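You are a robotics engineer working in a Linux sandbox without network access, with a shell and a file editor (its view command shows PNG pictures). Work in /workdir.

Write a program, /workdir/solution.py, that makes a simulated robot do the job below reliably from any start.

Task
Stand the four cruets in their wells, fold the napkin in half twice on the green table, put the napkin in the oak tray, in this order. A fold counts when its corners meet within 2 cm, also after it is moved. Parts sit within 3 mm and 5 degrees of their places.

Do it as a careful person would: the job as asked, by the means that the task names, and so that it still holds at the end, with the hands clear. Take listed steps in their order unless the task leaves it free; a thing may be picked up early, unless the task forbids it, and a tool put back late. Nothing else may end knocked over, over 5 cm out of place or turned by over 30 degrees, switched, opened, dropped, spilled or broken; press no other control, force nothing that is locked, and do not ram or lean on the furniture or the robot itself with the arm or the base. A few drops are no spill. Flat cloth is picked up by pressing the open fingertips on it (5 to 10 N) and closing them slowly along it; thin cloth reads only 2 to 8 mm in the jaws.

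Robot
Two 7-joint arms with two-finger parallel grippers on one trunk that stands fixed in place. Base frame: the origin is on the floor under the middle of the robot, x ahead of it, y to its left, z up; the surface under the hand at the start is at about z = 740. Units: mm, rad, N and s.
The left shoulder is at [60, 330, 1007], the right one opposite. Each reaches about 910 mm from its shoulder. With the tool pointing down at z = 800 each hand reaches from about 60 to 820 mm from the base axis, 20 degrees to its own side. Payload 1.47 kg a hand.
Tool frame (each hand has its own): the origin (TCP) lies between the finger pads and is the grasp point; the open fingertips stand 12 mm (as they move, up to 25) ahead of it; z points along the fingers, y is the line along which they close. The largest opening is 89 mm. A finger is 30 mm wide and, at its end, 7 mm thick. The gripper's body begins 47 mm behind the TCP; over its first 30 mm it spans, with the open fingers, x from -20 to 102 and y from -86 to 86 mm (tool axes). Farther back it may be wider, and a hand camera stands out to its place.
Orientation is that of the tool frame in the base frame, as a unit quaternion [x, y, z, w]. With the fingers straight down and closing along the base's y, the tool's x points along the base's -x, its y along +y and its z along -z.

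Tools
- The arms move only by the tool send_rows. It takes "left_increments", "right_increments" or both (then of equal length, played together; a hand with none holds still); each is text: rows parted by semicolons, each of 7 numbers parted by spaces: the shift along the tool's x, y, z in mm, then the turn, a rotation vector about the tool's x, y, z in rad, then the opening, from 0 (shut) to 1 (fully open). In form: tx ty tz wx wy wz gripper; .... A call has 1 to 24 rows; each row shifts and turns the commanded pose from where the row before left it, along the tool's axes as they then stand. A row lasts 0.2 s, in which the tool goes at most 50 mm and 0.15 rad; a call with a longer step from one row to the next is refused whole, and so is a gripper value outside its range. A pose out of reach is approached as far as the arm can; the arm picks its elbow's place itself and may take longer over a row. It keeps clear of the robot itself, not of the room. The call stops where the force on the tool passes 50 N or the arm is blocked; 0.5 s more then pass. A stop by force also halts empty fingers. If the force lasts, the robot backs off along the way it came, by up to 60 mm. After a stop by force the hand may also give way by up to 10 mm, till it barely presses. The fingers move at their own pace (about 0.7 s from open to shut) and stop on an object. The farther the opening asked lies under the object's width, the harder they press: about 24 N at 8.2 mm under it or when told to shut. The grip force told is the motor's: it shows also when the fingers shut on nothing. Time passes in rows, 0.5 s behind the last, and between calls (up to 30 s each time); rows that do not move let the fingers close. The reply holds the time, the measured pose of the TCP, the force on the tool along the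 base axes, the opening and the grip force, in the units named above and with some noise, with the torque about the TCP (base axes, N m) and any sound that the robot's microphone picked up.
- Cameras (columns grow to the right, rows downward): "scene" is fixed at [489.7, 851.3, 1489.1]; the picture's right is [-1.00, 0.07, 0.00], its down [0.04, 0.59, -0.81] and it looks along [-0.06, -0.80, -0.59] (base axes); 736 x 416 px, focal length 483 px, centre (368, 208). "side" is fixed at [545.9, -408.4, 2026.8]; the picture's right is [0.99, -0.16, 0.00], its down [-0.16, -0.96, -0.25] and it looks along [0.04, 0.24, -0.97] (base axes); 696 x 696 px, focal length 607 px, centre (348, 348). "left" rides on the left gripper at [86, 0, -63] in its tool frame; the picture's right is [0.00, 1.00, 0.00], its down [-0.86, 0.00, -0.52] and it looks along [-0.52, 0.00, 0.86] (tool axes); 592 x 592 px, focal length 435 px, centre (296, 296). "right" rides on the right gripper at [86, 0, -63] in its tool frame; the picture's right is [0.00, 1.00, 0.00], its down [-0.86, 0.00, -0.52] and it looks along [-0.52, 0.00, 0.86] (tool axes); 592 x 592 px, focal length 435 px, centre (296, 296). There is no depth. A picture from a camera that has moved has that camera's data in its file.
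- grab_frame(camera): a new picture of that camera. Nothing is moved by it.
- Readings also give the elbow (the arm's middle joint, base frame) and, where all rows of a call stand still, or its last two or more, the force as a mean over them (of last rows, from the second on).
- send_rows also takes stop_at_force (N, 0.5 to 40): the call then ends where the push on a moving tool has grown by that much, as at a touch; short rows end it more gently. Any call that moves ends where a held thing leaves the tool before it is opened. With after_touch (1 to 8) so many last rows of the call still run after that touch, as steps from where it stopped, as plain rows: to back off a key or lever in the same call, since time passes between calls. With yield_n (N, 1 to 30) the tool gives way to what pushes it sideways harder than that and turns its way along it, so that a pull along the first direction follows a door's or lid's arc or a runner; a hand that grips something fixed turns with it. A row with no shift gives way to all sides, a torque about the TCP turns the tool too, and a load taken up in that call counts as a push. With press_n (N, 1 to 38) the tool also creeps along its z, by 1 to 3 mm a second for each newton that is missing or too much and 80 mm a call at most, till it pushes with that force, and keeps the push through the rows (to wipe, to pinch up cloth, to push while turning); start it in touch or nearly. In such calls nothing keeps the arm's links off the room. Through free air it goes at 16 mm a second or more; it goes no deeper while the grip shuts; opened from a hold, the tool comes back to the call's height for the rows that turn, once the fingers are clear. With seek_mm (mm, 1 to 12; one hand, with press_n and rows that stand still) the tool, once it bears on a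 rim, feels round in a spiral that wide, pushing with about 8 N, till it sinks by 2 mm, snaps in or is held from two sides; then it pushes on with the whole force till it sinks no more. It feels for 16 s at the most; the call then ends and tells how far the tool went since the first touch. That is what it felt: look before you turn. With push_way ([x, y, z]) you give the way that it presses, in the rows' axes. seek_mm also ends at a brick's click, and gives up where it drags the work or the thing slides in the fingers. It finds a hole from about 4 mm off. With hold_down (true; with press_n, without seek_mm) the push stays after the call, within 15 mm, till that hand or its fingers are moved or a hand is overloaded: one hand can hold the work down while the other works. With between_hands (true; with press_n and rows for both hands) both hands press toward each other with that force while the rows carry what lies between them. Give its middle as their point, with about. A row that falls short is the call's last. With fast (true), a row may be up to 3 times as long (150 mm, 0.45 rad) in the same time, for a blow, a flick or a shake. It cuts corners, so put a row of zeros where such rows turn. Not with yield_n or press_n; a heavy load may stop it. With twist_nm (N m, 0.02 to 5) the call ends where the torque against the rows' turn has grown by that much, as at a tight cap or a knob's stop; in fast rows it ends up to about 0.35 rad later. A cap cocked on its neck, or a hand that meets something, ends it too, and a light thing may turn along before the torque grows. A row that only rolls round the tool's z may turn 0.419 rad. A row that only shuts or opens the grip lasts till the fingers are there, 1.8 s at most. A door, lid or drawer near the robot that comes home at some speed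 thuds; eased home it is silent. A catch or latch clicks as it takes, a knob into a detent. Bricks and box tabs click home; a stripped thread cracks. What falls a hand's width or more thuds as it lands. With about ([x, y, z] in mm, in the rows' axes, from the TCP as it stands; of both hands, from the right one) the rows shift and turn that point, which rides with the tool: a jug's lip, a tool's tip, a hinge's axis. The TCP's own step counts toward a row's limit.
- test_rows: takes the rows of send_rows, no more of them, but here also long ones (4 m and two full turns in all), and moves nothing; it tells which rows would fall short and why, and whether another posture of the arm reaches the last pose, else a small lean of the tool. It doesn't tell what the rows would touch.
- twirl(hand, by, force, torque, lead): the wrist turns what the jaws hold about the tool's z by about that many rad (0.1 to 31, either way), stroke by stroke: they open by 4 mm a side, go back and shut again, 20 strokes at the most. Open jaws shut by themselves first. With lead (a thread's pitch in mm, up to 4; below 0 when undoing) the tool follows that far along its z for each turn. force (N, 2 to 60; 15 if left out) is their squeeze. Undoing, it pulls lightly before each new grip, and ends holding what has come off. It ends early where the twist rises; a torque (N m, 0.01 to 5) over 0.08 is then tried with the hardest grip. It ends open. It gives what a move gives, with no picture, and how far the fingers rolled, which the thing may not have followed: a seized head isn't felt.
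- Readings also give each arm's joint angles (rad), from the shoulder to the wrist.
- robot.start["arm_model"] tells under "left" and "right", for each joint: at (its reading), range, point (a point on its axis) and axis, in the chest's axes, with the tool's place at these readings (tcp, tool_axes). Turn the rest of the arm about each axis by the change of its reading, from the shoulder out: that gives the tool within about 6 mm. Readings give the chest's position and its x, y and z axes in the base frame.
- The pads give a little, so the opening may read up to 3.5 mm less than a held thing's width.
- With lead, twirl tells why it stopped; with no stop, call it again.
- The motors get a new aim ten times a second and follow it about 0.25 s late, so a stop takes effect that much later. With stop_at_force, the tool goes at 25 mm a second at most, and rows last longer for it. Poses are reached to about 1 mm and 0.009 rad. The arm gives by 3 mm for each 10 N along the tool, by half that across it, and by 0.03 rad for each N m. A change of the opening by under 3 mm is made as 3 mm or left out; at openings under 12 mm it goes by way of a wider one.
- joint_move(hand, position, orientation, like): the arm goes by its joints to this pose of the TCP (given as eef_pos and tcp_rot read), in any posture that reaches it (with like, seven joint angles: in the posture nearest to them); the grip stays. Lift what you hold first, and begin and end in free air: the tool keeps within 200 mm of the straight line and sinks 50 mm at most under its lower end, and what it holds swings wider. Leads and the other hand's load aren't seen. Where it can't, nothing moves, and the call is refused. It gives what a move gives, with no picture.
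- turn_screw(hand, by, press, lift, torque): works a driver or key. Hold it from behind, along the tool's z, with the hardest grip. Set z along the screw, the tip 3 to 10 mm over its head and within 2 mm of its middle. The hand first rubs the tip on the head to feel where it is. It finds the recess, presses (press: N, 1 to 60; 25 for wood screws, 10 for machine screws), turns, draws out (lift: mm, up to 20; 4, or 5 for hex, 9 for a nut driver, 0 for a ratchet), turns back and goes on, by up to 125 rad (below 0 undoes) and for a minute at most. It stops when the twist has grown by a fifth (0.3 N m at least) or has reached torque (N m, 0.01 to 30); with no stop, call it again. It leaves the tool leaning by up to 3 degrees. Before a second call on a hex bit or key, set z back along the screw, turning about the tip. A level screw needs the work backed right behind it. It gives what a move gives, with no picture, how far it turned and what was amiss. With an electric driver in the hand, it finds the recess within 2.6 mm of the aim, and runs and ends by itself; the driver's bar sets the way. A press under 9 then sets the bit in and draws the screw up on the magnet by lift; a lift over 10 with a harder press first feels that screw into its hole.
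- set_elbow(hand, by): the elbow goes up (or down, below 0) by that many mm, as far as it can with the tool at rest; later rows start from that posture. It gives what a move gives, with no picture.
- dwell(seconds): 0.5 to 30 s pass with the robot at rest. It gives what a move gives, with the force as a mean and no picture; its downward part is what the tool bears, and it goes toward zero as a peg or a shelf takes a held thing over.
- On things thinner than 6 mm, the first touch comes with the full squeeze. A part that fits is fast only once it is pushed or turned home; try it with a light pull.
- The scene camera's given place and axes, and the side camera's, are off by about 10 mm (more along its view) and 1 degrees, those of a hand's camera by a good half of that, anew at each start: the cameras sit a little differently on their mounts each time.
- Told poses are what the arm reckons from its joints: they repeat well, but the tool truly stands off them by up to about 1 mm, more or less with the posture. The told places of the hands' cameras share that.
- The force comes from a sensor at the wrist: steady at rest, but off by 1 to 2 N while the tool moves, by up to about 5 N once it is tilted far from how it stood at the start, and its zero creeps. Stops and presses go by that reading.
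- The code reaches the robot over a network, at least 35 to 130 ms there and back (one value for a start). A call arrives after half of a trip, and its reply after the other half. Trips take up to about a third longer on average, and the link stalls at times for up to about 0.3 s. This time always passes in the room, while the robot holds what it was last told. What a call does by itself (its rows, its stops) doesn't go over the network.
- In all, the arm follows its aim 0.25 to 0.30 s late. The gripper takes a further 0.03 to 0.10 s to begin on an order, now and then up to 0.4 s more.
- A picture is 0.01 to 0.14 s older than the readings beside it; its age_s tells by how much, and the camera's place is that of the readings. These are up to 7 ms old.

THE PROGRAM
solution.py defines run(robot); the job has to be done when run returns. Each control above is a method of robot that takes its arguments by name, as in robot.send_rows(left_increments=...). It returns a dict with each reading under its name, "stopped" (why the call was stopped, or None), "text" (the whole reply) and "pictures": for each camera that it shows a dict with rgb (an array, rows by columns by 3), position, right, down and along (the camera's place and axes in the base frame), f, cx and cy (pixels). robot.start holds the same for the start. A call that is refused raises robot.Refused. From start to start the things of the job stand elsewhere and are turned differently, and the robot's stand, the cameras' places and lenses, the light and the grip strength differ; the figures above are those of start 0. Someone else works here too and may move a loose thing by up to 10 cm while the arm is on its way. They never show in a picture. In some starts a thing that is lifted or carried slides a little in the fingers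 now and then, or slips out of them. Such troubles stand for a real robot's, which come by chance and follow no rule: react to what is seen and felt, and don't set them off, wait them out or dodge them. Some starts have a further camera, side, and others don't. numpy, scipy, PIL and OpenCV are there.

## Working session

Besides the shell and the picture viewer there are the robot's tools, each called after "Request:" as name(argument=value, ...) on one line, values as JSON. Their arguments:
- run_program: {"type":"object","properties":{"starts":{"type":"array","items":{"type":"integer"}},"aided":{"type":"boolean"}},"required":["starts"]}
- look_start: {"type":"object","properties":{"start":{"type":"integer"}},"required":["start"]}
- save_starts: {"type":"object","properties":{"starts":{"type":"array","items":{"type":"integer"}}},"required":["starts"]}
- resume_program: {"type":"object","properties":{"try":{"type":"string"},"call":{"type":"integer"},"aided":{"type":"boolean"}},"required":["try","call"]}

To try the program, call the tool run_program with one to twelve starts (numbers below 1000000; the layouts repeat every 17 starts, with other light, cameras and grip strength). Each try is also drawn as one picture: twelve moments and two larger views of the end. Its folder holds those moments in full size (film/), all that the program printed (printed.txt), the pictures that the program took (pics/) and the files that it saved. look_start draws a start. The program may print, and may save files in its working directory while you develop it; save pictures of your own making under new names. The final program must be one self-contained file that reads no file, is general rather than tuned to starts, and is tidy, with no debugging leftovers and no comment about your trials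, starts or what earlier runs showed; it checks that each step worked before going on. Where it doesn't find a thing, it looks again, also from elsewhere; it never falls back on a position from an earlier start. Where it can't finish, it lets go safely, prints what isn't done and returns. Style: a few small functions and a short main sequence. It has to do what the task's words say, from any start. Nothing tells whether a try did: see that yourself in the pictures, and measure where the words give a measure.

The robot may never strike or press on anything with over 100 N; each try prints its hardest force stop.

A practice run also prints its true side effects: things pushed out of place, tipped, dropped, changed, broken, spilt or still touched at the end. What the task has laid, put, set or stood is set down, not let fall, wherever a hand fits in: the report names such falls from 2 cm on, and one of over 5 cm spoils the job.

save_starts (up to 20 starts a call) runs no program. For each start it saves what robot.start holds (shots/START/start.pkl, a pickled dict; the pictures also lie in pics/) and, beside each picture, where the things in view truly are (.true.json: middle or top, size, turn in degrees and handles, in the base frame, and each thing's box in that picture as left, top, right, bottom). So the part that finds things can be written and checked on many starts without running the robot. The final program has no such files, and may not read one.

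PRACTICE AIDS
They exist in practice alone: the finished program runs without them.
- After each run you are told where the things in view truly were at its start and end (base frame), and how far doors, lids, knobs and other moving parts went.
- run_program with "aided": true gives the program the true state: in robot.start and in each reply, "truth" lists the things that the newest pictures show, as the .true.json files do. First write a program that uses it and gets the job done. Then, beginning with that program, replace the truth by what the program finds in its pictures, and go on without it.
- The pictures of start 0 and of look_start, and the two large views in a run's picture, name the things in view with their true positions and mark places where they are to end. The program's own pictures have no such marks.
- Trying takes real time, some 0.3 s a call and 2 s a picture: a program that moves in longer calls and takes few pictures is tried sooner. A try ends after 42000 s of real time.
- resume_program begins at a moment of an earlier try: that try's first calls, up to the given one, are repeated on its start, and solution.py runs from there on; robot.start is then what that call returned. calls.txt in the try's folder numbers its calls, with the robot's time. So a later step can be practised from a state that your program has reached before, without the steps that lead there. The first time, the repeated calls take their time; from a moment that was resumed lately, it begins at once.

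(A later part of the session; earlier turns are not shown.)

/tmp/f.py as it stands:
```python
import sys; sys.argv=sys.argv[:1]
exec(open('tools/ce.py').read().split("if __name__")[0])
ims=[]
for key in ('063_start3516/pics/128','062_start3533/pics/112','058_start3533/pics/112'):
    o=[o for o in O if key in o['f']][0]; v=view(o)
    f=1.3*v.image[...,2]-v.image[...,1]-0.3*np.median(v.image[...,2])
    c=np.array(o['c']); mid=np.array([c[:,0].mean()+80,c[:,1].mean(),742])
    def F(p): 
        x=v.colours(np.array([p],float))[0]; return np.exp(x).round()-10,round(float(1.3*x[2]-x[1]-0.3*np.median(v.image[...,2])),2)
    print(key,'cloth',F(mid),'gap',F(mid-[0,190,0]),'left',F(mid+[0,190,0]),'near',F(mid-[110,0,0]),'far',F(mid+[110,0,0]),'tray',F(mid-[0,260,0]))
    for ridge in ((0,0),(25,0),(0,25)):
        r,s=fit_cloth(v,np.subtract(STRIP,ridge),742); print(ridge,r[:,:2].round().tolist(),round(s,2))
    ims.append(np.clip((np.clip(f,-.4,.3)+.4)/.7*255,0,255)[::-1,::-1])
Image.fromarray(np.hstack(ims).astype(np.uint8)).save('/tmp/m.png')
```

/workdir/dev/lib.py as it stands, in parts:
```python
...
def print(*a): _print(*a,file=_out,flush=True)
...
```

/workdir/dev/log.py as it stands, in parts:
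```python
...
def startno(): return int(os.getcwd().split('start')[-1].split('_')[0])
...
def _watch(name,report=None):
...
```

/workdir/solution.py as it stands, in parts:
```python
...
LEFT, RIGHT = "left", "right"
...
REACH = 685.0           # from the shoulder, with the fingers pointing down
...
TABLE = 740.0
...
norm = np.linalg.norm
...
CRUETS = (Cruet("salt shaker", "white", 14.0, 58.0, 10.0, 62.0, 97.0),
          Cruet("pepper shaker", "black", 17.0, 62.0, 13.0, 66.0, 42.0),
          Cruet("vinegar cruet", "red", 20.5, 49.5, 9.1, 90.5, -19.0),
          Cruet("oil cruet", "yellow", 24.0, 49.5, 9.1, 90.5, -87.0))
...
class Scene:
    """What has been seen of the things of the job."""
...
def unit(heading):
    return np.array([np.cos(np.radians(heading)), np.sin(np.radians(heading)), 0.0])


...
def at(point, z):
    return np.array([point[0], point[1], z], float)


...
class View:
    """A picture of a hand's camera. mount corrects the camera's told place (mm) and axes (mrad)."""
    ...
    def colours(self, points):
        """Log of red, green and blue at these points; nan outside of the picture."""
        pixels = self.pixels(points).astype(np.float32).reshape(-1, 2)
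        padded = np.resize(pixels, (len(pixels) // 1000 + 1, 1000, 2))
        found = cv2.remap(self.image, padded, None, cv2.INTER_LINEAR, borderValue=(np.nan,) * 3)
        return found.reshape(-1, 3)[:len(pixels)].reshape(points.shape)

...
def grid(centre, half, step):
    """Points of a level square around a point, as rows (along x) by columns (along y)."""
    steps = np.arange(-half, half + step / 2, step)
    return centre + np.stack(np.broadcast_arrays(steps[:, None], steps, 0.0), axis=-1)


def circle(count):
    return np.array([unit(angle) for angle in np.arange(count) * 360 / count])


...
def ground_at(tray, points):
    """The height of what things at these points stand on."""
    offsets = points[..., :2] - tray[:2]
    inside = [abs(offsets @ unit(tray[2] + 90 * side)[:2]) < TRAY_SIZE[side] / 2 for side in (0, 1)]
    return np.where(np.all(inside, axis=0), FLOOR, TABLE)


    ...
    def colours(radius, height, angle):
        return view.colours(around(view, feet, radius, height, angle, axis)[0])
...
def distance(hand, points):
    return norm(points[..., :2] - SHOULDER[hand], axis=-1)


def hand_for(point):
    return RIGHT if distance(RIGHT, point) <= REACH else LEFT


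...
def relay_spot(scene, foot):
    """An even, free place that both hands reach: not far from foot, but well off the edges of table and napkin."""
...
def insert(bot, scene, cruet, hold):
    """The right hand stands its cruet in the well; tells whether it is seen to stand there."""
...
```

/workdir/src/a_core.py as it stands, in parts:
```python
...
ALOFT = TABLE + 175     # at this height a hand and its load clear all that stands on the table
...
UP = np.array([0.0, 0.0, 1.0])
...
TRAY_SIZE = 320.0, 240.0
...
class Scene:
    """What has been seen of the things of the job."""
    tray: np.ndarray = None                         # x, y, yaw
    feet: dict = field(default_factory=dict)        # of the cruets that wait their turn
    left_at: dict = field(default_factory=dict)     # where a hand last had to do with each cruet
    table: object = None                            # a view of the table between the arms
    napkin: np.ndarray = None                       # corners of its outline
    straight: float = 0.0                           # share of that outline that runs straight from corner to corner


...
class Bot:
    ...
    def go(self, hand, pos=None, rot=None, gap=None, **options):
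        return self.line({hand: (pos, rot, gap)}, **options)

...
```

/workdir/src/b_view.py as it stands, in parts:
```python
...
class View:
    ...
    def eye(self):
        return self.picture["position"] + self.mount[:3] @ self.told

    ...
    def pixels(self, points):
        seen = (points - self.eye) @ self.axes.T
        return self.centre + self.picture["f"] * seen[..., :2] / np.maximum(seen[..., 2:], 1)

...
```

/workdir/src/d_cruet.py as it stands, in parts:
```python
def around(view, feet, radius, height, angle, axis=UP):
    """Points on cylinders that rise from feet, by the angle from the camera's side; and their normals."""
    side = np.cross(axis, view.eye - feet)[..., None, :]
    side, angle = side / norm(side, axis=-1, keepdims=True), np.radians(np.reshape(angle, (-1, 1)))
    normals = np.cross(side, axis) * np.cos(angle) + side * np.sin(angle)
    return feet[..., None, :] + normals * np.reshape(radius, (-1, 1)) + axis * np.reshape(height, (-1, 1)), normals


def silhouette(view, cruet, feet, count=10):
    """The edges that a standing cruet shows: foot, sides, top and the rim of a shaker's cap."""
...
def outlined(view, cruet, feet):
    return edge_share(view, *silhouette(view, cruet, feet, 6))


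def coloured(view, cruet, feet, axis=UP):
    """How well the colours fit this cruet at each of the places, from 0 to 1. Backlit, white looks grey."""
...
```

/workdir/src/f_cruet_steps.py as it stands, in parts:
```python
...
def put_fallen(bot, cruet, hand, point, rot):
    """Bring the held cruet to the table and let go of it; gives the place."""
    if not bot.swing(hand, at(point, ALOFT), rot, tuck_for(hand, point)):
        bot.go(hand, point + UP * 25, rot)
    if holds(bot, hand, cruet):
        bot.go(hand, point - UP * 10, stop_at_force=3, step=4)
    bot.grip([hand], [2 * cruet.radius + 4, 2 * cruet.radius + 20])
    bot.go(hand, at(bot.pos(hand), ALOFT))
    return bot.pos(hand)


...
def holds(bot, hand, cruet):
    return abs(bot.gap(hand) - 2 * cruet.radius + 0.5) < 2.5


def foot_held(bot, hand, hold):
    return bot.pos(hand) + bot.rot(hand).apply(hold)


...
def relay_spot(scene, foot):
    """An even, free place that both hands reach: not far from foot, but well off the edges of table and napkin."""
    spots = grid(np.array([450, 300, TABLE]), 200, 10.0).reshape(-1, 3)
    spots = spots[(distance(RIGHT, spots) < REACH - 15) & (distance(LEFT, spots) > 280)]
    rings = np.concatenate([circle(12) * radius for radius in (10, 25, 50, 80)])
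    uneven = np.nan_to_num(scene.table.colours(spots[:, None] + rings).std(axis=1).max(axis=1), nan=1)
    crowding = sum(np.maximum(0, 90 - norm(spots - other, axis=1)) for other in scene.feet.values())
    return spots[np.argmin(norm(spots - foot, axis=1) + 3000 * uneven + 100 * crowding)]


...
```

```bash
cd /workdir && cmp solution.py solution_v7.py && ls -la /tmp/surveys.pkl && cat > /tmp/relay1.py <<'E'
import sys, json, glob, pickle, numpy as np
sys.path.insert(0,'/workdir')
from PIL import Image
import solution_v7 as S
from solution_v7 import *
np.set_printoptions(precision=0, suppress=True, linewidth=160)
def load(f):
    j=json.load(open(f[:-4]+'.json')); j['rgb']=np.array(Image.open(f).convert('RGB')); return j
truth={}
for f in sorted(glob.glob('shots/*/pics/*scene.true.json')+glob.glob('shots/*/*scene.true.json')):
    L=int(f.split('/')[1])%17
    truth.setdefault(L,{t['name']:t for t in json.load(open(f))['things']})
def new(scene, foot, ahead=-110, cy=200):
    spots = grid(np.array([450, cy, TABLE]), 250, 10.0).reshape(-1, 3)
    on_table = (spots - at(scene.tray, TABLE)) @ unit(scene.tray[2]) > ahead
    spots = spots[on_table & (distance(RIGHT, spots) < REACH - 15) & (distance(LEFT, spots) > 280)]
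    rings = np.concatenate([circle(12) * radius for radius in (10, 25, 50, 80)])
    uneven = np.nan_to_num(scene.table.colours(spots[:, None] + rings).std(axis=1).max(axis=1), nan=1)
    crowding = sum(np.maximum(0, 90 - norm(spots - other, axis=1)) for other in scene.feet.values())
    return spots[np.argmin(norm(spots - foot, axis=1) + 3000 * uneven + 100 * crowding)]
def napkin_edge(p,c):
    c=np.array(c)[:,:2]; s=np.roll(c,-1,0)-c
    t=np.clip(((p[:2]-c)*s).sum(1)/(s*s).sum(1),0,1); d=norm(c+s*t[:,None]-p[:2],axis=1).min()
    cr=s[:,0]*(p[1]-c[:,1])-s[:,1]*(p[0]-c[:,0])
    return -d if (cr>0).all() or (cr<0).all() else d
rows=[]
for d,tray,feet,f,m in pickle.load(open('/tmp/surveys.pkl','rb')):
    st=int(d.split('start')[1]); T=truth[st%17]; edge=T['green table']['top'][0]-390
    sc=Scene(); sc.tray=tray; sc.table=View(load(f),m); sc.feet={c:feet[c.name] for c in CRUETS if c.name in feet}
    for c in CRUETS:
        if c not in sc.feet: continue
        foot=sc.feet.pop(c)
        if hand_for(foot)==LEFT:
            a,b=relay_spot(sc,foot),new(sc,foot)
            rows.append((st,st%17,c.name[:4],a[:2],a[0]-edge,napkin_edge(a,T['napkin']['corners']),b[:2],b[0]-edge,napkin_edge(b,T['napkin']['corners']),min([norm(b-o) for o in sc.feet.values()]+[999])))
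print(len(rows),'relays')
print('old: mm from table edge',np.percentile([r[4] for r in rows],[0,1,5,25,50]),' |napkin edge|',np.percentile([abs(r[5]) for r in rows],[0,1,5,25,50]),'on napkin',sum(r[5]<0 for r in rows))
print('new: mm from table edge',np.percentile([r[7] for r in rows],[0,1,5,25,50]),' |napkin edge|',np.percentile([abs(r[8]) for r in rows],[0,1,5,25,50]),'on napkin',sum(r[8]<0 for r in rows),'nearest other',min(r[9] for r in rows))
for r in rows:
    if r[4]<75 or abs(r[8])<40: print(r[0],'L',r[1],r[2],'old',r[3],round(r[4]),round(r[5]),'new',r[6],round(r[7]),round(r[8]))
E
OMP_NUM_THREADS=1 python3 /tmp/relay1.py | head -60
```

```text
-rw-r--r-- 1 agent agent 31880 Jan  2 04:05 /tmp/surveys.pkl
193 relays
old: mm from table edge [-55.  65.  71. 115. 205.]  |napkin edge| [37. 47. 50. 75. 82.] on napkin 118
new: mm from table edge [ 95.  95. 105. 155. 225.]  |napkin edge| [19. 30. 46. 79. 86.] on napkin 144 nearest other 90.94345970670965
3607 L 3 pepp old [370. 200.] 65 79 new [560.  90.] 255 -64
3607 L 3 vine old [370. 200.] 65 79 new [560.  90.] 255 -64
3607 L 3 oil  old [370. 200.] 65 79 new [510.  80.] 205 -65
3611 L 7 salt old [430. 220.] 75 142 new [580.  80.] 225 -19
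3611 L 7 vine old [540. 130.] 185 37 new [540. 130.] 185 37
3628 L 7 salt old [420. 230.] 65 154 new [590.  70.] 235 -30
3628 L 7 vine old [420. 230.] 65 154 new [450. 200.] 95 120
3645 L 7 salt old [420. 230.] 65 154 new [590.  70.] 235 -30
3645 L 7 vine old [420. 230.] 65 154 new [460. 200.] 105 118
3662 L 7 salt old [420. 230.] 65 154 new [590.  70.] 235 -30
3662 L 7 vine old [420. 230.] 65 154 new [460. 200.] 105 118
3667 L 12 pepp old [300. 180.] -55 119 new [580.  80.] 225 -68
```

```bash
cd /workdir && python3 - <<'E'
s=open('/tmp/relay1.py').read()
head=s[:s.index('rows=[]')]
open('/tmp/relay2.py','w').write(head+'''
def new2(scene, foot, ahead, cy, half):
    spots = grid(np.array([450, cy, TABLE]), half, 10.0).reshape(-1, 3)
    on_table = (spots - at(scene.tray, TABLE)) @ unit(scene.tray[2]) > ahead
    spots = spots[on_table & (distance(RIGHT, spots) < REACH - 15) & (distance(LEFT, spots) > 280)]
    rings = np.concatenate([circle(12) * radius for radius in (10, 25, 50, 80)])
    uneven = np.nan_to_num(scene.table.colours(spots[:, None] + rings).std(axis=1).max(axis=1), nan=1)
    crowding = sum(np.maximum(0, 90 - norm(spots - other, axis=1)) for other in scene.feet.values())
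    return spots[np.argmin(norm(spots - foot, axis=1) + 3000 * uneven + 100 * crowding)]
cases=[]
for d,tray,feet,f,m in pickle.load(open('/tmp/surveys.pkl','rb')):
    st=int(d.split('start')[1]); T=truth[st%17]; edge=T['green table']['top'][0]-390
    v=View(load(f),m); left={c:feet[c.name] for c in CRUETS if c.name in feet}
    for c in CRUETS:
        if c not in left: continue
        foot=left.pop(c)
        if hand_for(foot)==LEFT:
            sc=Scene(); sc.tray=np.array([edge+205,tray[1],0.]); sc.table=v; sc.feet=dict(left)
            cases.append((st,c,sc,foot,edge,T['napkin']['corners'],relay_spot(sc,foot)))
for ahead,cy,half in ((-145,300,200),(-145,250,200),(-145,200,200),(-125,300,200),(-125,250,200),(-125,200,200)):
    r=[]
    for st,c,sc,foot,edge,nap,old in cases:
        b=new2(sc,foot,ahead,cy,half)
        r.append((b[0]-edge,abs(napkin_edge(b,nap)),norm(b-old)>1,distance(LEFT,b),min([norm(b-o) for o in sc.feet.values()]+[999])))
        if st==3667 and c.name[0] in 'pv': print('   3667',c.name[:4],b[:2],round(napkin_edge(b,nap)))
    r=np.array(r)
    print(ahead,cy,'table edge',np.percentile(r[:,0],[0,1,5]),'napkin edge',np.percentile(r[:,1],[0,1,5,25]),'changed',int(r[:,2].sum()),'left reach',r[:,3].max().round(),'other',r[:,4].min().round())
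''')
E
OMP_NUM_THREADS=1 python3 /tmp/relay2.py
```

```text
   3667 pepp [480. 180.] 46
   3667 vine [450. 210.] 80
-145 300 table edge [65. 65. 75.] napkin edge [37. 46. 49. 75.] changed 1 left reach 559.0 other 91.0
   3667 pepp [580.  80.] -68
   3667 vine [450. 210.] 80
-145 250 table edge [65. 65. 75.] napkin edge [37. 49. 64. 80.] changed 85 left reach 590.0 other 91.0
   3667 pepp [580.  80.] -68
   3667 vine [450. 210.] 80
-145 200 table edge [65. 65. 75.] napkin edge [37. 49. 64. 80.] changed 85 left reach 590.0 other 91.0
   3667 pepp [480. 180.] 46
   3667 vine [450. 210.] 80
-125 300 table edge [85. 85. 85.] napkin edge [ 2. 45. 47. 70.] changed 26 left reach 559.0 other 87.0
   3667 pepp [580.  80.] -68
   3667 vine [450. 210.] 80
-125 250 table edge [85. 85. 91.] napkin edge [19. 30. 49. 80.] changed 103 left reach 590.0 other 87.0
   3667 pepp [580.  80.] -68
   3667 vine [450. 210.] 80
-125 200 table edge [85. 85. 91.] napkin edge [19. 30. 49. 80.] changed 103 left reach 590.0 other 87.0
```

```bash
cd /workdir && ls runs/*/all.txt | wc -l; f=$(ls runs/*/all.txt | tail -1); echo $f; cat src/*dev* 2>/dev/null | head -40; ls src; grep -h "stop_at_force': 4\|stop_at_force=4" $(ls runs/*/all.txt runs/*/log.txt) 2>/dev/null | head -3 | cut -c1-300
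```

```text
360
runs/074_start3637/all.txt
a_core.py
b_view.py
c_tray.py
d_cruet.py
e_cloth.py
f_cruet_steps.py
g_cloth_steps.py
```

```bash
cd /workdir && cat tools/build.sh
```

```text
#!/bin/bash
cd /workdir; cat src/*.py > solution.py; for f in "$@"; do cat dev/$f.py >> solution.py; done; python3 -m py_compile solution.py && wc -l solution.py
```

```bash
cd /workdir && cat dev/log.py | head -50; ls dev; sed -n 55,70p runs/074_start3637/all.txt | cut -c1-220
```

```text
# ======== dev
import time, os, json, sys, traceback
_out=open('log.txt','w'); _print=print
def print(*a): _print(*a,file=_out,flush=True)
np.set_printoptions(precision=1,suppress=True,linewidth=200)
_calls=[0]; _T0=time.time(); _truth=[None]; META=[]; K={}; _B=[None]; _stack=[]; _minel=[0]
def startno(): return int(os.getcwd().split('start')[-1].split('_')[0])
_call=Bot.call
def _logged(self,tool,**args):
    _B[0]=self
    try: st=_call(self,tool,**args)
    except Exception as e:
        _calls[0]+=1; print('  #',_calls[0],'REFUSED',tool,str(e)[:200]); raise
    _calls[0]+=1; r=self.now
    if tool=='grab_frame':
        h=args['camera']; _truth[0]=r.get('truth')
        for t in _truth[0] or []:
            if 'centre' in t: K[t['name']]=t
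        META.append(dict(call=_calls[0],hand=h,tag='/'.join(_stack),pos=r[h+'_eef_pos'],rot=r[h+'_tcp_rot'],gap=self.gap(h),truth=_truth[0],mount=self.mount[h].tolist())); json.dump(META,open('meta.json','w'))
    else:
        ex=[l[:110] for l in r['text'].split('\n') if not l.startswith(('left_','right_','chest','time_s','head pan')) and 'joints allow' not in l and 'stops so far' not in l and 'hardest press' not in l and not('as much as was asked' in l and _stack[-1] in('sink','set_down','put_fallen:sal','put_fallen:pep','put_fallen:vin','put_fallen:oil'))]
        if ex: print('  #',_calls[0],r.get('time_s'),_stack[-1:],ex,'ST=%s'%str(st)[:60] if st else '')
        _print(_calls[0],r['time_s'],_stack[-1:],tool,*['%s %s F %s gap %s %s el %s q %s'%(h[0],r[h+'_eef_pos'],r[h+'_force'],r[h+'_finger_gap'],r[h+'_grasp_force'],[int(x) for x in r[h+'_elbow']],[round(x,1) for x in r[h+'_joint angles']]) for h in SIDE if h+'_increments' in args or args.get('hand')==h],file=_all,flush=True)
    return st
_all=open('all.txt','w')
Bot.call=_logged
def _nap():
    t=K.get('napkin')
    if not t: return ''
    c=np.array(t['own_corners']); d=lambda i,j:norm(c[i]-c[j])
    return 'TRUE pairs %.0f %.0f all %.0f top %.0f %s'%(d(0,3),d(1,2),max(d(i,j) for i in range(4) for j in range(4)),t['top_z'],c[:,:2].astype(int).tolist())
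def _cr(c):
    t=K.get(c.name); return None if t is None else (np.array(t['centre'])-UP*c.height/2).round(1),t and t['tilt']
def _watch(name,report=None):
    if name not in globals(): return
    f=globals()[name]
    def g(*a,**k):
        _stack.append(name+''.join(':'+x.name[:3] for x in a if isinstance(x,Cruet)) if name not in('sink','set_down') else name)
        try: r=f(*a,**k)
        finally: _stack.pop()
        if report:
            try: print('%d t%.0f'%(_calls[0],_B[0].now['time_s']),name,*report(r,*a))
            except Exception as e: print('report',name,repr(e))
        return r
    globals()[name]=g
def _tray(s): return s.tray.round(1), K.get('oak tray') and (s.tray-np.r_[K['oak tray']['centre'][:2],K['oak tray']['yaw']+90]).round(1)
_watch('find_tray',lambda r,b,s:_tray(s)); _watch('measure_tray',lambda r,b,s:(*_tray(s),b.mount[RIGHT]))
_watch('survey_cruets',lambda r,b,s:(b.mount[LEFT],*[(c.name[:3],(s.feet[c]-(_cr(c)[0] if c.name in K else 0))[:2].round(1).tolist()) for c in s.feet]))
base.py
c1.py
clear.py
e1.py
e10.py
e11.py
e12.py
e13.py
e14.py
e15.py
e16.py
e17.py
e18.py
e19.py
e2.py
e20.py
e21.py
e22.py
e23.py
e24.py
e25.py
e26.py
e27.py
e28.py
e29.py
e3.py
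e30.py
e31.py
e32.py
e33.py
e34.py
e35.py
e36.py
e37.py
e38.py
e39.py
e4.py
e40.py
e41.py
e5.py
e6.py
e7.py
e8.py
e9.py
kin.py
lib.py
log.py
old_relay.txt
old_spread.txt
t_bad.py
t_cal.py
t_col.py
t_det.py
t_det2.py
t_el.py
t_end.py
t_fall.py
t_fall2.py
t_gap.py
t_hand.py
t_hold.py
t_in.py
t_in2.py
t_left.py
t_miss.py
t_nap.py
t_nap0.py
t_ov.py
t_ov2.py
t_ov3.py
t_post.py
t_prof.py
t_prof2.py
t_prof3.py
t_relay.py
t_rim.py
t_rim2.py
t_sink.py
t_sw.py
t_sw2.py
t_sw3.py
t_sw4.py
t_take.py
t_tuck.py
t_wood.py
v.py
wellfit.py
73 103.2 ['take:pep'] send_rows l [458.2, 298.4, 789.9] F [0.2, -0.1, 0.3] gap 33.5 28.2 el [144, 324, 1293] q [0.1, 0.1, 0.0, 2.5, -0.0, 0.5, 0.0]
75 104.2 ['carry:pep'] send_rows l [457.8, 298.5, 815.0] F [-0.2, 0.1, -0.4] gap 33.5 27.6 el [124, 325, 1298] q [0.1, 0.0, 0.0, 2.5, -0.0, 0.6, 0.0]
77 105.2 ['carry:pep'] send_rows l [458.5, 298.6, 835.0] F [-0.3, -0.2, -1.0] gap 33.5 28.2 el [110, 326, 1299] q [0.1, -0.0, 0.0, 2.5, 0.0, 0.7, 0.0]
78 107.4 ['carry:pep'] send_rows l [491.6, 110.1, 834.9] F [-0.1, 0.1, -0.5] gap 33.5 28.0 el [173, 288, 1279] q [0.3, 0.2, 0.2, 2.2, -0.1, 0.8, 0.1]
80 110.8 ['set_down'] send_rows l [491.2, 110.6, 790.6] F [-0.1, 0.2, 0.5] gap 33.5 27.9 el [196, 280, 1267] q [0.3, 0.3, 0.2, 2.2, -0.1, 0.6, 0.1]
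81 111.9 ['set_down'] send_rows l [491.1, 110.7, 790.5] F [-0.2, 0.3, 0.1] gap 57.5 0.0 el [195, 281, 1267] q [0.3, 0.3, 0.2, 2.2, -0.1, 0.6, 0.1]
82 113.3 ['set_down'] send_rows l [490.8, 111.0, 915.3] F [0.0, 0.1, 0.3] gap 57.5 0.0 el [137, 297, 1293] q [0.3, 0.1, 0.2, 2.1, -0.0, 1.0, 0.0]
83 115.5 ['approach:pep'] joint_move l [500.7, 365.1, 971.8] F [-0.2, 0.0, 0.2] gap 57.5 0.1 el [86, 328, 1304] q [-0.2, -0.1, 0.1, 2.1, -0.0, 1.1, -1.1]
84 117.7 ['approach:pep'] joint_move l [380.2, 559.6, 1019.5] F [0.2, 0.0, -0.3] gap 57.5 0.1 el [32, 313, 1302] q [-0.6, -0.3, -0.0, 2.2, -0.0, 1.2, -2.2]
85 119.3 ['approach:pep'] joint_move r [585.3, -60.3, 922.2] F [0.0, 0.1, -0.1] gap 43.5 0.0 el [173, -155, 1219] q [1.2, 0.7, -1.0, 1.6, 0.6, 1.2, -1.3]
86 120.7 ['approach:pep'] joint_move r [490.6, 110.7, 930.4] F [0.0, 0.0, -0.2] gap 43.5 0.0 el [160, -153, 1225] q [1.2, 0.6, -0.5, 1.4, 0.3, 1.2, -0.9]
87 121.7 ['approach:pep'] send_rows r [491.2, 109.3, 862.0] F [0.3, 0.2, 0.2] gap 59.7 0.1 el [165, -142, 1212] q [1.2, 0.6, -0.5, 1.5, 0.3, 1.1, -0.9]
89 122.8 ['take:pep'] send_rows r [490.4, 110.7, 854.5] F [0.0, 0.0, -0.1] gap 59.7 0.0 el [167, -141, 1211] q [1.2, 0.7, -0.5, 1.5, 0.3, 1.0, -0.9]
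90 126.0 ['take:pep'] send_rows r [491.4, 110.6, 790.8] F [-0.1, 0.1, 0.0] gap 59.7 0.1 el [175, -124, 1188] q [1.2, 0.8, -0.5, 1.6, 0.4, 0.9, -0.9]
92 127.0 ['take:pep'] send_rows r [491.4, 109.5, 789.6] F [0.2, 0.1, 0.1] gap 59.7 0.2 el [175, -124, 1188] q [1.2, 0.8, -0.5, 1.6, 0.4, 0.9, -0.9]
93 128.4 ['take:pep'] send_rows r [491.3, 109.5, 789.7] F [0.1, 0.2, 0.0] gap 33.5 28.1 el [175, -124, 1188] q [1.2, 0.8, -0.5, 1.6, 0.4, 0.9, -0.9]
```

```bash
cd /workdir && python3 - <<'E'
import glob,re,collections,os
n=collections.Counter(); odd=[]; sample=None
for f in sorted(glob.glob('runs/*/all.txt')):
    d=os.path.dirname(f)
    if int(d[5:8])<30: continue
    log=open(d+'/log.txt').read()
    rows=[l for l in open(f) if "['set_down'] send_rows" in l]
    prev=-9
    for l in rows:
        c=int(l.split()[0])
        if c!=prev+1:
            m=re.search(r'\[([-\d.]+), ([-\d.]+), ([-\d.]+)\] F \[([^\]]*)\] gap ([\d.]+) ([\d.]+)',l)
            z,gap,force=float(m[3]),float(m[5]),float(m[6]); fz=float(m[4].split(',')[2])
            if force>10 and gap>20:
                n['held']+=1; n[round(z)]+=1
                if z<787 or fz>3: odd.append((d,c,z,fz,gap))
        prev=c
print(sorted((k,v) for k,v in n.items() if k!='held'),n['held']); print(odd[:12])
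E
grep -h "set_down" runs/0[3-7]*/log.txt | grep '#' | sed 's/^.*set_down..//' | sed 's/[0-9.]\+/N/g' | cut -c1-150 | sort | uniq -c | sort -rn | head -8
```

```text
[(789, 3), (790, 14), (791, 16), (792, 1), (794, 1), (799, 1), (807, 1), (814, 1), (816, 1), (819, 2), (820, 1), (823, 1)] 43
[]
```

```bash
cd /workdir && grep -h "as much as was asked" runs/*/log.txt | sed 's/^ *# [0-9]* [0-9.]* //' | sed 's/[0-9]\+\(\.[0-9]\+\)\?/N/g' | cut -c1-230 | sort | uniq -c | sort -rn | head -4; grep -n "def set_down" -A 10 src/f_cruet_steps.py; grep -n "left_at\|^class Scene" src/*.py
```

```text
     43 ["stopped in row N (right hand): the force on the tool changed by as much as was asked; the commanded pose now lies on the row's line, as far along as the tool got"]
     32 ["stopped in row N (left hand): the force on the tool changed by as much as was asked; the commanded pose now lies on the row's line, as far along as the tool got"]
     14 ['take_fallen:oil'] ['stopped in row N (right hand): the force on the tool changed by as much as was asked; the commanded pose now l'] ST=stopped in row N (right hand): the force on the tool changed
      5 ['let_go'] ['stopped in row N (right hand): the force on the tool changed by as much as was asked; the commanded pose now l']
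242:def set_down(bot, scene, cruet, hand, hold):
243-    """Lower the cruet, if it is still between the fingers, until it stands; and let go."""
244-    if bot.gap(hand) > cruet.radius:
245-        foot = foot_held(bot, hand, hold)
246-        scene.feet[cruet] = at(foot, ground_at(scene.tray, foot))
247-        bot.go(hand, bot.pos(hand) + scene.feet[cruet] - foot - UP * 6, stop_at_force=4, step=4)
248-    bot.grip([hand], [2 * cruet.radius + 24])
249-    bot.go(hand, at(bot.pos(hand), ALOFT))
250-
251-
252-def relay_spot(scene, foot):
src/a_core.py:51:class Scene:
src/a_core.py:55:    left_at: dict = field(default_factory=dict)     # where a hand last had to do with each cruet
src/f_cruet_steps.py:156:    waiting = [at(place, TABLE) for place in (scene.left_at.get(cruet, SEARCH[1]), *SEARCH, scene.tray)]
src/f_cruet_steps.py:165:            scene.left_at[cruet] = at(stand_up(bot, scene, cruet, point, heading), TABLE)
src/f_cruet_steps.py:166:            waiting[:0] = scene.left_at[cruet], place
src/f_cruet_steps.py:347:        scene.left_at[cruet] = bot.pos(hand)
```

```bash
cd /workdir && python3 - <<'E'
def sub(path, old, new):
    s=open(path).read(); assert s.count(old)==1,(path,old); open(path,'w').write(s.replace(old,new))
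F='src/f_cruet_steps.py'
sub('src/a_core.py','''    table: object = None ''','''    taken: tuple = None                             # position and rotation of the hand that took the last one
    table: object = None ''')
sub(F,'''        if holds(bot, hand, cruet):
            return bot.rot(hand).inv().apply(fit_foot''','''        if holds(bot, hand, cruet):
            scene.taken = bot.pos(hand), bot.rot(hand)
            return bot.rot(hand).inv().apply(fit_foot''')
sub(F,'''def set_down(bot, scene, cruet, hand, hold):
    """Lower the cruet, if it is still between the fingers, until it stands; and let go."""
    if bot.gap(hand) > cruet.radius:
        foot = foot_held(bot, hand, hold)
        scene.feet[cruet] = at(foot, ground_at(scene.tray, foot))
        bot.go(hand, bot.pos(hand) + scene.feet[cruet] - foot - UP * 6, stop_at_force=4, step=4)
''','''def lower(bot, scene, cruet, hand, hold):
    """Lower the held cruet until it is felt to stand; tells whether it does, or is gone from the fingers."""
    foot = foot_held(bot, hand, hold)
    scene.feet[cruet] = at(foot, ground_at(scene.tray, foot))
    touched = bot.go(hand, bot.pos(hand) + scene.feet[cruet] - foot - UP * 8, stop_at_force=4, step=4)
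    return bool(touched) or bot.gap(hand) < cruet.radius


def set_down(bot, scene, cruet, hand, hold):
    """Stand the cruet, if it is still between the fingers, and let go. Where nothing bears it, it is put back."""
    if bot.gap(hand) > cruet.radius and not lower(bot, scene, cruet, hand, hold):
        pos, rot = scene.taken
        bot.go(hand, at(bot.pos(hand), ALOFT))
        bot.go(hand, at(pos, ALOFT), rot)
        lower(bot, scene, cruet, hand, hold)
''')
sub(F,'''    """An even, free place that both hands reach: not far from foot, but well off the edges of table and napkin."""
    spots = grid(np.array([450, 300, TABLE]), 200, 10.0).reshape(-1, 3)
    spots = spots[(distance(RIGHT, spots) < REACH - 15) & (distance(LEFT, spots) > 280)]
''','''    """An even, free place that both hands reach: not far from foot, but well off the edges of table and napkin.

    The floor looks even too, so the place must lie as far onto the table as the tray's near end, and a bit more."""
    spots = grid(np.array([450, 300, TABLE]), 200, 10.0).reshape(-1, 3)
    on_table = (spots - at(scene.tray, TABLE)) @ unit(scene.tray[2]) > 15 - TRAY_SIZE[0] / 2
    spots = spots[on_table & (distance(RIGHT, spots) < REACH - 15) & (distance(LEFT, spots) > 280)]
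''')
E
tools/build.sh && awk 'length>120' solution.py | wc -l && cp solution.py solution_v8.py && diff solution_v7.py solution_v8.py | head -60
cat > dev/e42.py <<'E'


# ======== dev: on 3650 the first hand-over aims beside the table, to try the way back; 3667 is left as it is
_spot=relay_spot; _n=[0]
def relay_spot(scene, foot):
    _n[0]+=1
    s=np.array([300.,180.,TABLE]) if startno()==3650 and _n[0]==1 else _spot(scene,foot)
    print('relay spot',s); return s
_watch('lower',lambda r,b,s,c,h,hold:(c.name,h,r,b.pos(h)))
STEPS=STEPS[:1]
E
sed -n 50,80p dev/log.py | cut -c1-200
```

```text
1245 solution.py
0
55a56
>     taken: tuple = None                             # position and rotation of the hand that took the last one
827a829
>             scene.taken = bot.pos(hand), bot.rot(hand)
853a856,863
> def lower(bot, scene, cruet, hand, hold):
>     """Lower the held cruet until it is felt to stand; tells whether it does, or is gone from the fingers."""
>     foot = foot_held(bot, hand, hold)
>     scene.feet[cruet] = at(foot, ground_at(scene.tray, foot))
>     touched = bot.go(hand, bot.pos(hand) + scene.feet[cruet] - foot - UP * 8, stop_at_force=4, step=4)
>     return bool(touched) or bot.gap(hand) < cruet.radius
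> 
> 
855,859c865,870
<     """Lower the cruet, if it is still between the fingers, until it stands; and let go."""
<     if bot.gap(hand) > cruet.radius:
<         foot = foot_held(bot, hand, hold)
<         scene.feet[cruet] = at(foot, ground_at(scene.tray, foot))
<         bot.go(hand, bot.pos(hand) + scene.feet[cruet] - foot - UP * 6, stop_at_force=4, step=4)
---
>     """Stand the cruet, if it is still between the fingers, and let go. Where nothing bears it, it is put back."""
>     if bot.gap(hand) > cruet.radius and not lower(bot, scene, cruet, hand, hold):
>         pos, rot = scene.taken
>         bot.go(hand, at(bot.pos(hand), ALOFT))
>         bot.go(hand, at(pos, ALOFT), rot)
>         lower(bot, scene, cruet, hand, hold)
865c876,878
<     """An even, free place that both hands reach: not far from foot, but well off the edges of table and napkin."""
---
>     """An even, free place that both hands reach: not far from foot, but well off the edges of table and napkin.
> 
>     The floor looks even too, so the place must lie as far onto the table as the tray's near end, and a bit more."""
867c880,881
<     spots = spots[(distance(RIGHT, spots) < REACH - 15) & (distance(LEFT, spots) > 280)]
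---
>     on_table = (spots - at(scene.tray, TABLE)) @ unit(scene.tray[2]) > 15 - TRAY_SIZE[0] / 2
>     spots = spots[on_table & (distance(RIGHT, spots) < REACH - 15) & (distance(LEFT, spots) > 280)]
_watch('survey_cruets',lambda r,b,s:(b.mount[LEFT],*[(c.name[:3],(s.feet[c]-(_cr(c)[0] if c.name in K else 0))[:2].round(1).tolist()) for c in s.feet]))
_watch('approach',lambda r,b,s,c,h:(c.name[:3],h,r,s.feet.get(c),*_cr(c)))
_watch('take',lambda r,b,s,c,h:(c.name[:3],h,r,b.gap(h),None if r is None else (foot_held(b,h,r)-_cr(c)[0])[:2]))
_watch('set_down',lambda r,b,s,c,h,*a:(s.feet.get(c),))
_watch('secure',lambda r,b,h,c,hold:(r,) if r else (r,b.gap(h),b.now[h+'_grasp_force'],b.pos(h),*_cr(c)))
_watch('sink',lambda r,b,w,l,f:(r,'hold',l,'z %.1f'%(foot_held(b,RIGHT,l)[2]-FLOOR),'xy',(foot_held(b,RIGHT,l)-w)[:2],'el',b.now['right_elbow']))
_watch('insert',lambda r,b,s,c,h:(c.name[:3],r,*(((_cr(c)[0]-well_of(np.r_[K['oak tray']['centre'][:2],K['oak tray']['yaw']+90],c)),_cr(c)[1]) if c.name in K else ())))
_watch('stands_in',lambda r,v,c,w:(c.name[:3],r))
_watch('spot_cloth',lambda r,v,s,z:(None,) if r[0] is None else (r[0][:,:2].round().astype(int).tolist(),lengths(r[0]).round(),'%.2f'%r[1],_nap()))
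_watch('squeeze',lambda r,b,sp,*a:[(h[0],b.gap(h),b.now[h+'_grasp_force']) for h in sp]); _watch('is_neat',lambda r,*a:(r,))
_watch('spot_fallen',lambda r,v,c,p:(c.name[:3],None if r[0] is None else r,*_cr(c))); _watch('take_fallen',lambda r,b,c,h,p,ro:(h,r,b.gap(h),b.now[h+'_joint angles'])); _watch('put_fallen',lambda r,b
for _n in('seen_in_well','look_around','carry','seat','find_cruet','lay','find_napkin','stand_cruets','fold_once','fold_again','put_in_tray','let_go','pinch','release','bear_on','lay_strip','lay_pack'
_watch('smooth',lambda *a:('SM',))
STEPS=tuple((globals()[f.__name__],n) for f,n in STEPS)
_run=run
def run(robot):
    try: _run(robot)
    except Exception: print(traceback.format_exc())
    print('END real %.0f'%(time.time()-_T0),'t',_B[0].now['time_s'],_nap())
```

```bash
cd /workdir && tools/build.sh log e42
```

```text
1323 solution.py
```

Request:
run_program(starts=[3650,3667], aided=true)

```text
start 3650: the program ran to its end; ended at 314 s after 231 calls; force stops 0; side effects: none; picture: runs/081_start3650/film.png
truly, at the start (base frame, mm): salt shaker middle [403.0, 198.0, 771.0], turned -10.0 degrees; pepper shaker middle [772.0, 210.0, 773.0], turned -160.0 degrees; vinegar cruet middle [435.0, 279.0, 785.0], turned -93.0 degrees; oil cruet middle [553.0, 280.0, 785.0], turned 90.0 degrees; napkin middle [595.0, -18.0, 741.0], its own corners [[786.0, -160.0, 741.0], [736.0, 172.0, 741.0], [404.0, 122.0, 741.0], [450.0, -206.0, 741.0]], 100% lying open; green table top [745.0, -83.0, 740.0], turned 90.0 degrees; oak tray top [524.0, -380.0, 748.0], turned 90.0 degrees; oak tray middle [560.0, -380.0, 752.0], turned -90.0 degrees
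truly, at the end (base frame, mm): salt shaker middle [680.0, -282.0, 779.0], turned -16.0 degrees; pepper shaker middle [681.0, -337.0, 781.0], turned -173.0 degrees; vinegar cruet middle [680.0, -400.0, 793.0], turned -107.0 degrees; oil cruet middle [679.0, -467.0, 793.0], turned 76.0 degrees; napkin middle [595.0, -18.0, 741.0], its own corners [[786.0, -160.0, 741.0], [736.0, 172.0, 741.0], [404.0, 122.0, 741.0], [450.0, -206.0, 741.0]], 100% lying open; green table top [745.0, -83.0, 740.0], turned 90.0 degrees; oak tray top [524.0, -380.0, 748.0], turned 90.0 degrees; oak tray middle [560.0, -380.0, 752.0], turned -90.0 degrees; tray leaflet middle [934.0, -325.0, 873.0], turned -95.0 degrees

start 3667: the program ran to its end; ended at 512 s after 333 calls; force stops 0; side effects: none; picture: runs/081_start3667/film.png
truly, at the start (base frame, mm): salt shaker middle [403.0, 198.0, 771.0], turned -10.0 degrees; pepper shaker middle [772.0, 210.0, 773.0], turned -160.0 degrees; vinegar cruet middle [435.0, 279.0, 785.0], turned -93.0 degrees; oil cruet middle [553.0, 280.0, 785.0], turned 90.0 degrees; napkin middle [595.0, -18.0, 741.0], its own corners [[786.0, -160.0, 741.0], [736.0, 173.0, 741.0], [404.0, 122.0, 741.0], [450.0, -205.0, 741.0]], 100% lying open; green table top [745.0, -83.0, 740.0], turned 90.0 degrees; oak tray top [524.0, -380.0, 748.0], turned 90.0 degrees; oak tray middle [560.0, -380.0, 752.0], turned -90.0 degrees
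truly, at the end (base frame, mm): salt shaker middle [680.0, -282.0, 779.0], turned -15.0 degrees; pepper shaker middle [680.0, -339.0, 781.0], turned -172.0 degrees; vinegar cruet middle [680.0, -399.0, 793.0], turned -107.0 degrees; oil cruet middle [680.0, -467.0, 793.0], turned 75.0 degrees; napkin middle [595.0, -18.0, 741.0], its own corners [[786.0, -160.0, 741.0], [736.0, 173.0, 741.0], [404.0, 122.0, 741.0], [450.0, -205.0, 741.0]], 100% lying open; green table top [745.0, -83.0, 740.0], turned 90.0 degrees; oak tray top [524.0, -380.0, 748.0], turned 90.0 degrees; oak tray middle [560.0, -380.0, 752.0], turned -90.0 degrees; tray leaflet middle [935.0, -325.0, 873.0], turned -95.0 degrees
```

```bash
cd /workdir && tools/build.sh >/dev/null; echo 3650; grep -n "relay spot\|lower\|#" runs/081_start3650/log.txt | cut -c1-170 | head -20; echo; echo 3667; cut -c1-190 runs/081_start3667/log.txt | grep -v "secure True\|stands_in" | head -90
```

```text
3650
13:relay spot [300. 180. 740.]
16:  # 82 117.0 ['lower:pep'] ["left hand out of reach, approached as far as the arm can: row 5 (row 5: the arm would meet the robot's body; s"] 
17:82 t117 lower pepper shaker left False [300.7 180.3 821.9]
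18:  # 86 129.8 ['lower:pep'] ['stopped in row 10 (left hand): the force on the tool changed by as much as was asked; the commanded pose now l'] ST=stopped in row 10 (lef
19:86 t130 lower pepper shaker left True [772.  208.1 790.7]
23:relay spot [570. 100. 740.]
26:  # 103 151.1 ['lower:pep'] ['stopped in row 14 (left hand): the force on the tool changed by as much as was asked; the commanded pose now l'] ST=stopped in row 14 (le
27:103 t151 lower pepper shaker left True [571.   99.7 791.8]
38:relay spot [450. 210. 740.]
41:  # 150 207.9 ['lower:vin'] ['stopped in row 14 (left hand): the force on the tool changed by as much as was asked; the commanded pose now l'] ST=stopped in row 14 (le
42:150 t208 lower vinegar cruet left True [452.  209.5 790.8]
53:relay spot [450. 210. 740.]
56:  # 197 268.9 ['lower:oil'] ['stopped in row 14 (left hand): the force on the tool changed by as much as was asked; the commanded pose now l'] ST=stopped in row 14 (le
57:197 t269 lower oil cruet left True [449.9 210.9 790.9]

3667
9 t10 find_tray [ 558.9 -375.2   -0. ] [-1.1  4.8 -0. ]
24 t28 measure_tray [ 559.9 -379.2   -0.2] [-0.1  0.8 -0.2] [ 2.   0.  -2.3  7.8  4.5  0. ]
35 t45 survey_cruets [  1.8   3.2   4.7 -11.5  -4.2  -1.6] ('oil', [0.3, -1.6]) ('vin', [1.6, -0.9]) ('pep', [-0.7, -0.4]) ('sal', [1.4, -0.3])
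42 t62 approach sal right True [402.5 198.3 740. ] [403. 198. 740.] 0
48 t69 take sal right [-0.8 -0.3 50.2] 27.6 [-0.6 -0.2]
61 t85 sink True hold [-0.8 -0.3 50. ] z -0.1 xy [-0.5 -0.4] el [277.9, -160.9, 1118.9]
65 t88 insert sal True [  0.   1. -16.] 0
69 t95 approach pep left False None [772. 210. 740.] 0
75 t106 spot_fallen pep None [772. 210. 740.] 0
79 t115 approach pep left False None [772. 210. 740.] 0
85 t127 spot_fallen pep None [772. 210. 740.] 0
89 t135 approach pep left False None [772. 210. 740.] 0
95 t146 spot_fallen pep None [772. 210. 740.] 0
99 t155 approach pep left False None [772. 210. 740.] 0
105 t167 spot_fallen pep None [772. 210. 740.] 0
109 t175 approach pep left False None [772. 210. 740.] 0
115 t187 spot_fallen pep None [772. 210. 740.] 0
119 t195 approach pep left False None [772. 210. 740.] 0
125 t207 spot_fallen pep None [772. 210. 740.] 0
129 t216 approach pep left False None [772. 210. 740.] 0
135 t228 spot_fallen pep None [772. 210. 740.] 0
139 t236 approach pep left False None [772. 210. 740.] 0
145 t243 approach vin left True [433.7 279.4 740. ] [435.  279.  739.8] 0
151 t250 take vin left [-0.2  0.5 49.9] 40.8 [-1.4 -0.3]
relay spot [450. 210. 740.]
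  # 157 257.3 ['lower:vin'] ['stopped in row 13 (left hand): the force on the tool changed by as much as was asked; the commanded pose now l'] ST=stopped in row 13 (left hand): the force on 
157 t257 lower vinegar cruet left True [449.8 212.6 789.8]
159 t261 set_down [450.  211.6 740. ]
165 t270 approach vin right True [450.6 211.6 740. ] [451.  212.  739.8] 0
171 t276 take vin right [-0.4  0.1 50.3] 40.8 [-0.4 -0.5]
184 t292 sink True hold [-0.4 -0.3 48.3] z 1.5 xy [-0.3  0.3] el [308.0, -207.0, 1117.0]
188 t295 insert vin True [  0.    0.  -16.2] 0
192 t300 approach oil left True [551.1 278.9 740. ] [553.  280.  739.8] 0
198 t307 take oil left [-0.1  0.5 50.5] 47.6 [-3.1 -0.5]
relay spot [450. 210. 740.]
  # 204 314.1 ['lower:oil'] ['stopped in row 14 (left hand): the force on the tool changed by as much as was asked; the commanded pose now l'] ST=stopped in row 14 (left hand): the force on 
204 t314 lower oil cruet left True [451.2 210.9 790.5]
206 t316 set_down [450.  210.9 740. ]
212 t326 approach oil right True [453.5 210.5 740. ] [454.  210.  739.8] 0
218 t333 take oil right [-0.8 -0.4 50.8] 47.6 [-0.6  0.3]
231 t352 sink True hold [-0.8 -0.4 52. ] z -1.2 xy [ 0.  -0.8] el [324.0, -243.9, 1113.8]
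235 t356 insert oil True [  0.    0.  -16.2] 0
238 t358 find_tray [ 559.9 -379.5   -0.2] [-0.1  0.5 -0.2]
243 t368 spot_fallen pep None [772. 210. 740.] 0
247 t376 approach pep left False None [772. 210. 740.] 0
253 t388 spot_fallen pep None [772. 210. 740.] 0
257 t396 approach pep left False None [772. 210. 740.] 0
263 t408 spot_fallen pep None [772. 210. 740.] 0
267 t416 approach pep left False None [772. 210. 740.] 0
273 t428 spot_fallen pep None [772. 210. 740.] 0
277 t436 approach pep left False None [772. 210. 740.] 0
283 t448 spot_fallen pep None [772. 210. 740.] 0
287 t456 approach pep left True [771.3 208.9 740. ] [772. 210. 740.] 0
293 t462 take pep left [-17.1   1.   46.7] 33.5 [-0.8 -0.7]
relay spot [450. 210. 740.]
  # 299 470.6 ['lower:pep'] ['stopped in row 13 (left hand): the force on the tool changed by as much as was asked; the commanded pose now l'] ST=stopped in row 13 (left hand): the force on 
299 t471 lower pepper shaker left True [450.8 211.2 789.8]
301 t473 set_down [450.5 210.7 740. ]
307 t482 approach pep right True [451.4 212.  740. ] [452. 212. 740.] 0
313 t489 take pep right [-0.3 -0.1 50.1] 33.5 [-0.7 -0.5]
326 t506 sink True hold [-0.3 -0.4 49.4] z 0.5 xy [ 0.  -0.9] el [291.9, -182.0, 1119.8]
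330 t510 insert pep True [  0.  -1. -16.] 0
333 t512 find_tray [ 560.1 -380.    -0.3] [ 0.1  0.  -0.3]
The cruets stand in their wells and the folded napkin lies in the tray.
END real 469 t 512.0 TRUE pairs 339 336 all 475 top 752 [[786, -160], [736, 173], [404, 122], [450, -205]]
```

```bash
cd /workdir && cat > /tmp/pep.py <<'E'
import sys, json, glob, os, numpy as np, cv2
sys.path.insert(0,'/workdir')
from PIL import Image
from solution_v8 import *
np.set_printoptions(precision=2, suppress=True, linewidth=160)
d='/workdir/runs/081_start3667/'
M=json.load(open(d+'meta.json')); fs=sorted(f for f in glob.glob(d+'pics/*.png') if not os.path.basename(f).startswith('000'))
print(len(M),len(fs))
def load(f):
    j=json.load(open(f[:-4]+'.json')); j['rgb']=np.array(Image.open(f).convert('RGB')); return j
c=CRUETS[1]; tiles=[]
for m,f in zip(M,fs):
    if m['tag'].endswith('approach:pep') and m['hand']=='left':
        v=View(load(f),np.array(m['mount'])); feet=grid(np.array([772,210,740.]),12,1.0).reshape(-1,3)
        o,k=outlined(v,c,feet),coloured(v,c,feet); i=(o*k).argmax()
        def colours(r,h,a): return v.colours(around(v,feet[i:i+1],r,h,a)[0])
        body=np.median(colours(c.radius,np.repeat([24,35,46],3),np.tile([-40,0,40],3)),axis=-2)
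        light=np.mean(body-np.median(colours(c.radius+12,0,np.linspace(-100,100,9)),axis=-2))
        glint=colours(c.radius-2,c.height-2,np.linspace(-90,90,13)).mean(axis=-1).max()-np.median(v.image)
        print(m['call'],'outline %.2f (max %.2f) colour %.2f light %.2f glint %.2f'%(o[i],o.max(),k[i],light,glint),feet[i][:2],'eye',v.eye.round())
        if len(tiles)<2:
            img=v.picture['rgb'].copy(); p=v.pixels(np.array([772,210,790.])).astype(int)
            big=cv2.resize(img,None,fx=3,fy=3,interpolation=cv2.INTER_CUBIC)
            if tiles:
                for q in v.pixels(silhouette(v,c,feet[i],6)[0]): cv2.circle(big,tuple(int(x) for x in (q+.5)*3),2,(255,0,0),-1)
            tiles.append(big[p[1]*3-270:p[1]*3+270,p[0]*3-270:p[0]*3+270])
Image.fromarray(np.hstack(tiles)).save('/tmp/pep.png')
E
python3 /tmp/pep.py
```

```text
90 90
69 outline 0.65 (max 0.66) colour 0.87 light -0.17 glint 0.71 [770. 209.] eye [827. 199. 947.]
79 outline 0.51 (max 0.65) colour 1.00 light -0.21 glint 0.70 [771. 205.] eye [826. 198. 948.]
89 outline 0.65 (max 0.65) colour 0.87 light -0.17 glint 0.69 [771. 209.] eye [826. 198. 948.]
99 outline 0.61 (max 0.65) colour 0.83 light -0.17 glint 0.61 [772. 208.] eye [825. 198. 947.]
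109 outline 0.64 (max 0.65) colour 0.83 light -0.17 glint 0.66 [772. 209.] eye [826. 197. 947.]
119 outline 0.62 (max 0.63) colour 0.85 light -0.17 glint 0.64 [771. 208.] eye [826. 198. 946.]
129 outline 0.60 (max 0.63) colour 0.91 light -0.18 glint 0.69 [771. 208.] eye [826. 198. 947.]
139 outline 0.66 (max 0.66) colour 0.77 light -0.15 glint 0.67 [770. 209.] eye [826. 198. 948.]
247 outline 0.65 (max 0.66) colour 0.86 light -0.17 glint 0.65 [772. 209.] eye [826. 198. 947.]
257 outline 0.64 (max 0.67) colour 0.84 light -0.17 glint 0.66 [772. 209.] eye [826. 199. 949.]
267 outline 0.66 (max 0.66) colour 0.82 light -0.16 glint 0.67 [771. 209.] eye [826. 198. 947.]
277 outline 0.62 (max 0.65) colour 0.85 light -0.17 glint 0.72 [772. 208.] eye [826. 197. 947.]
287 outline 0.67 (max 0.68) colour 0.89 light -0.18 glint 0.64 [772. 208.] eye [826. 196. 948.]
```

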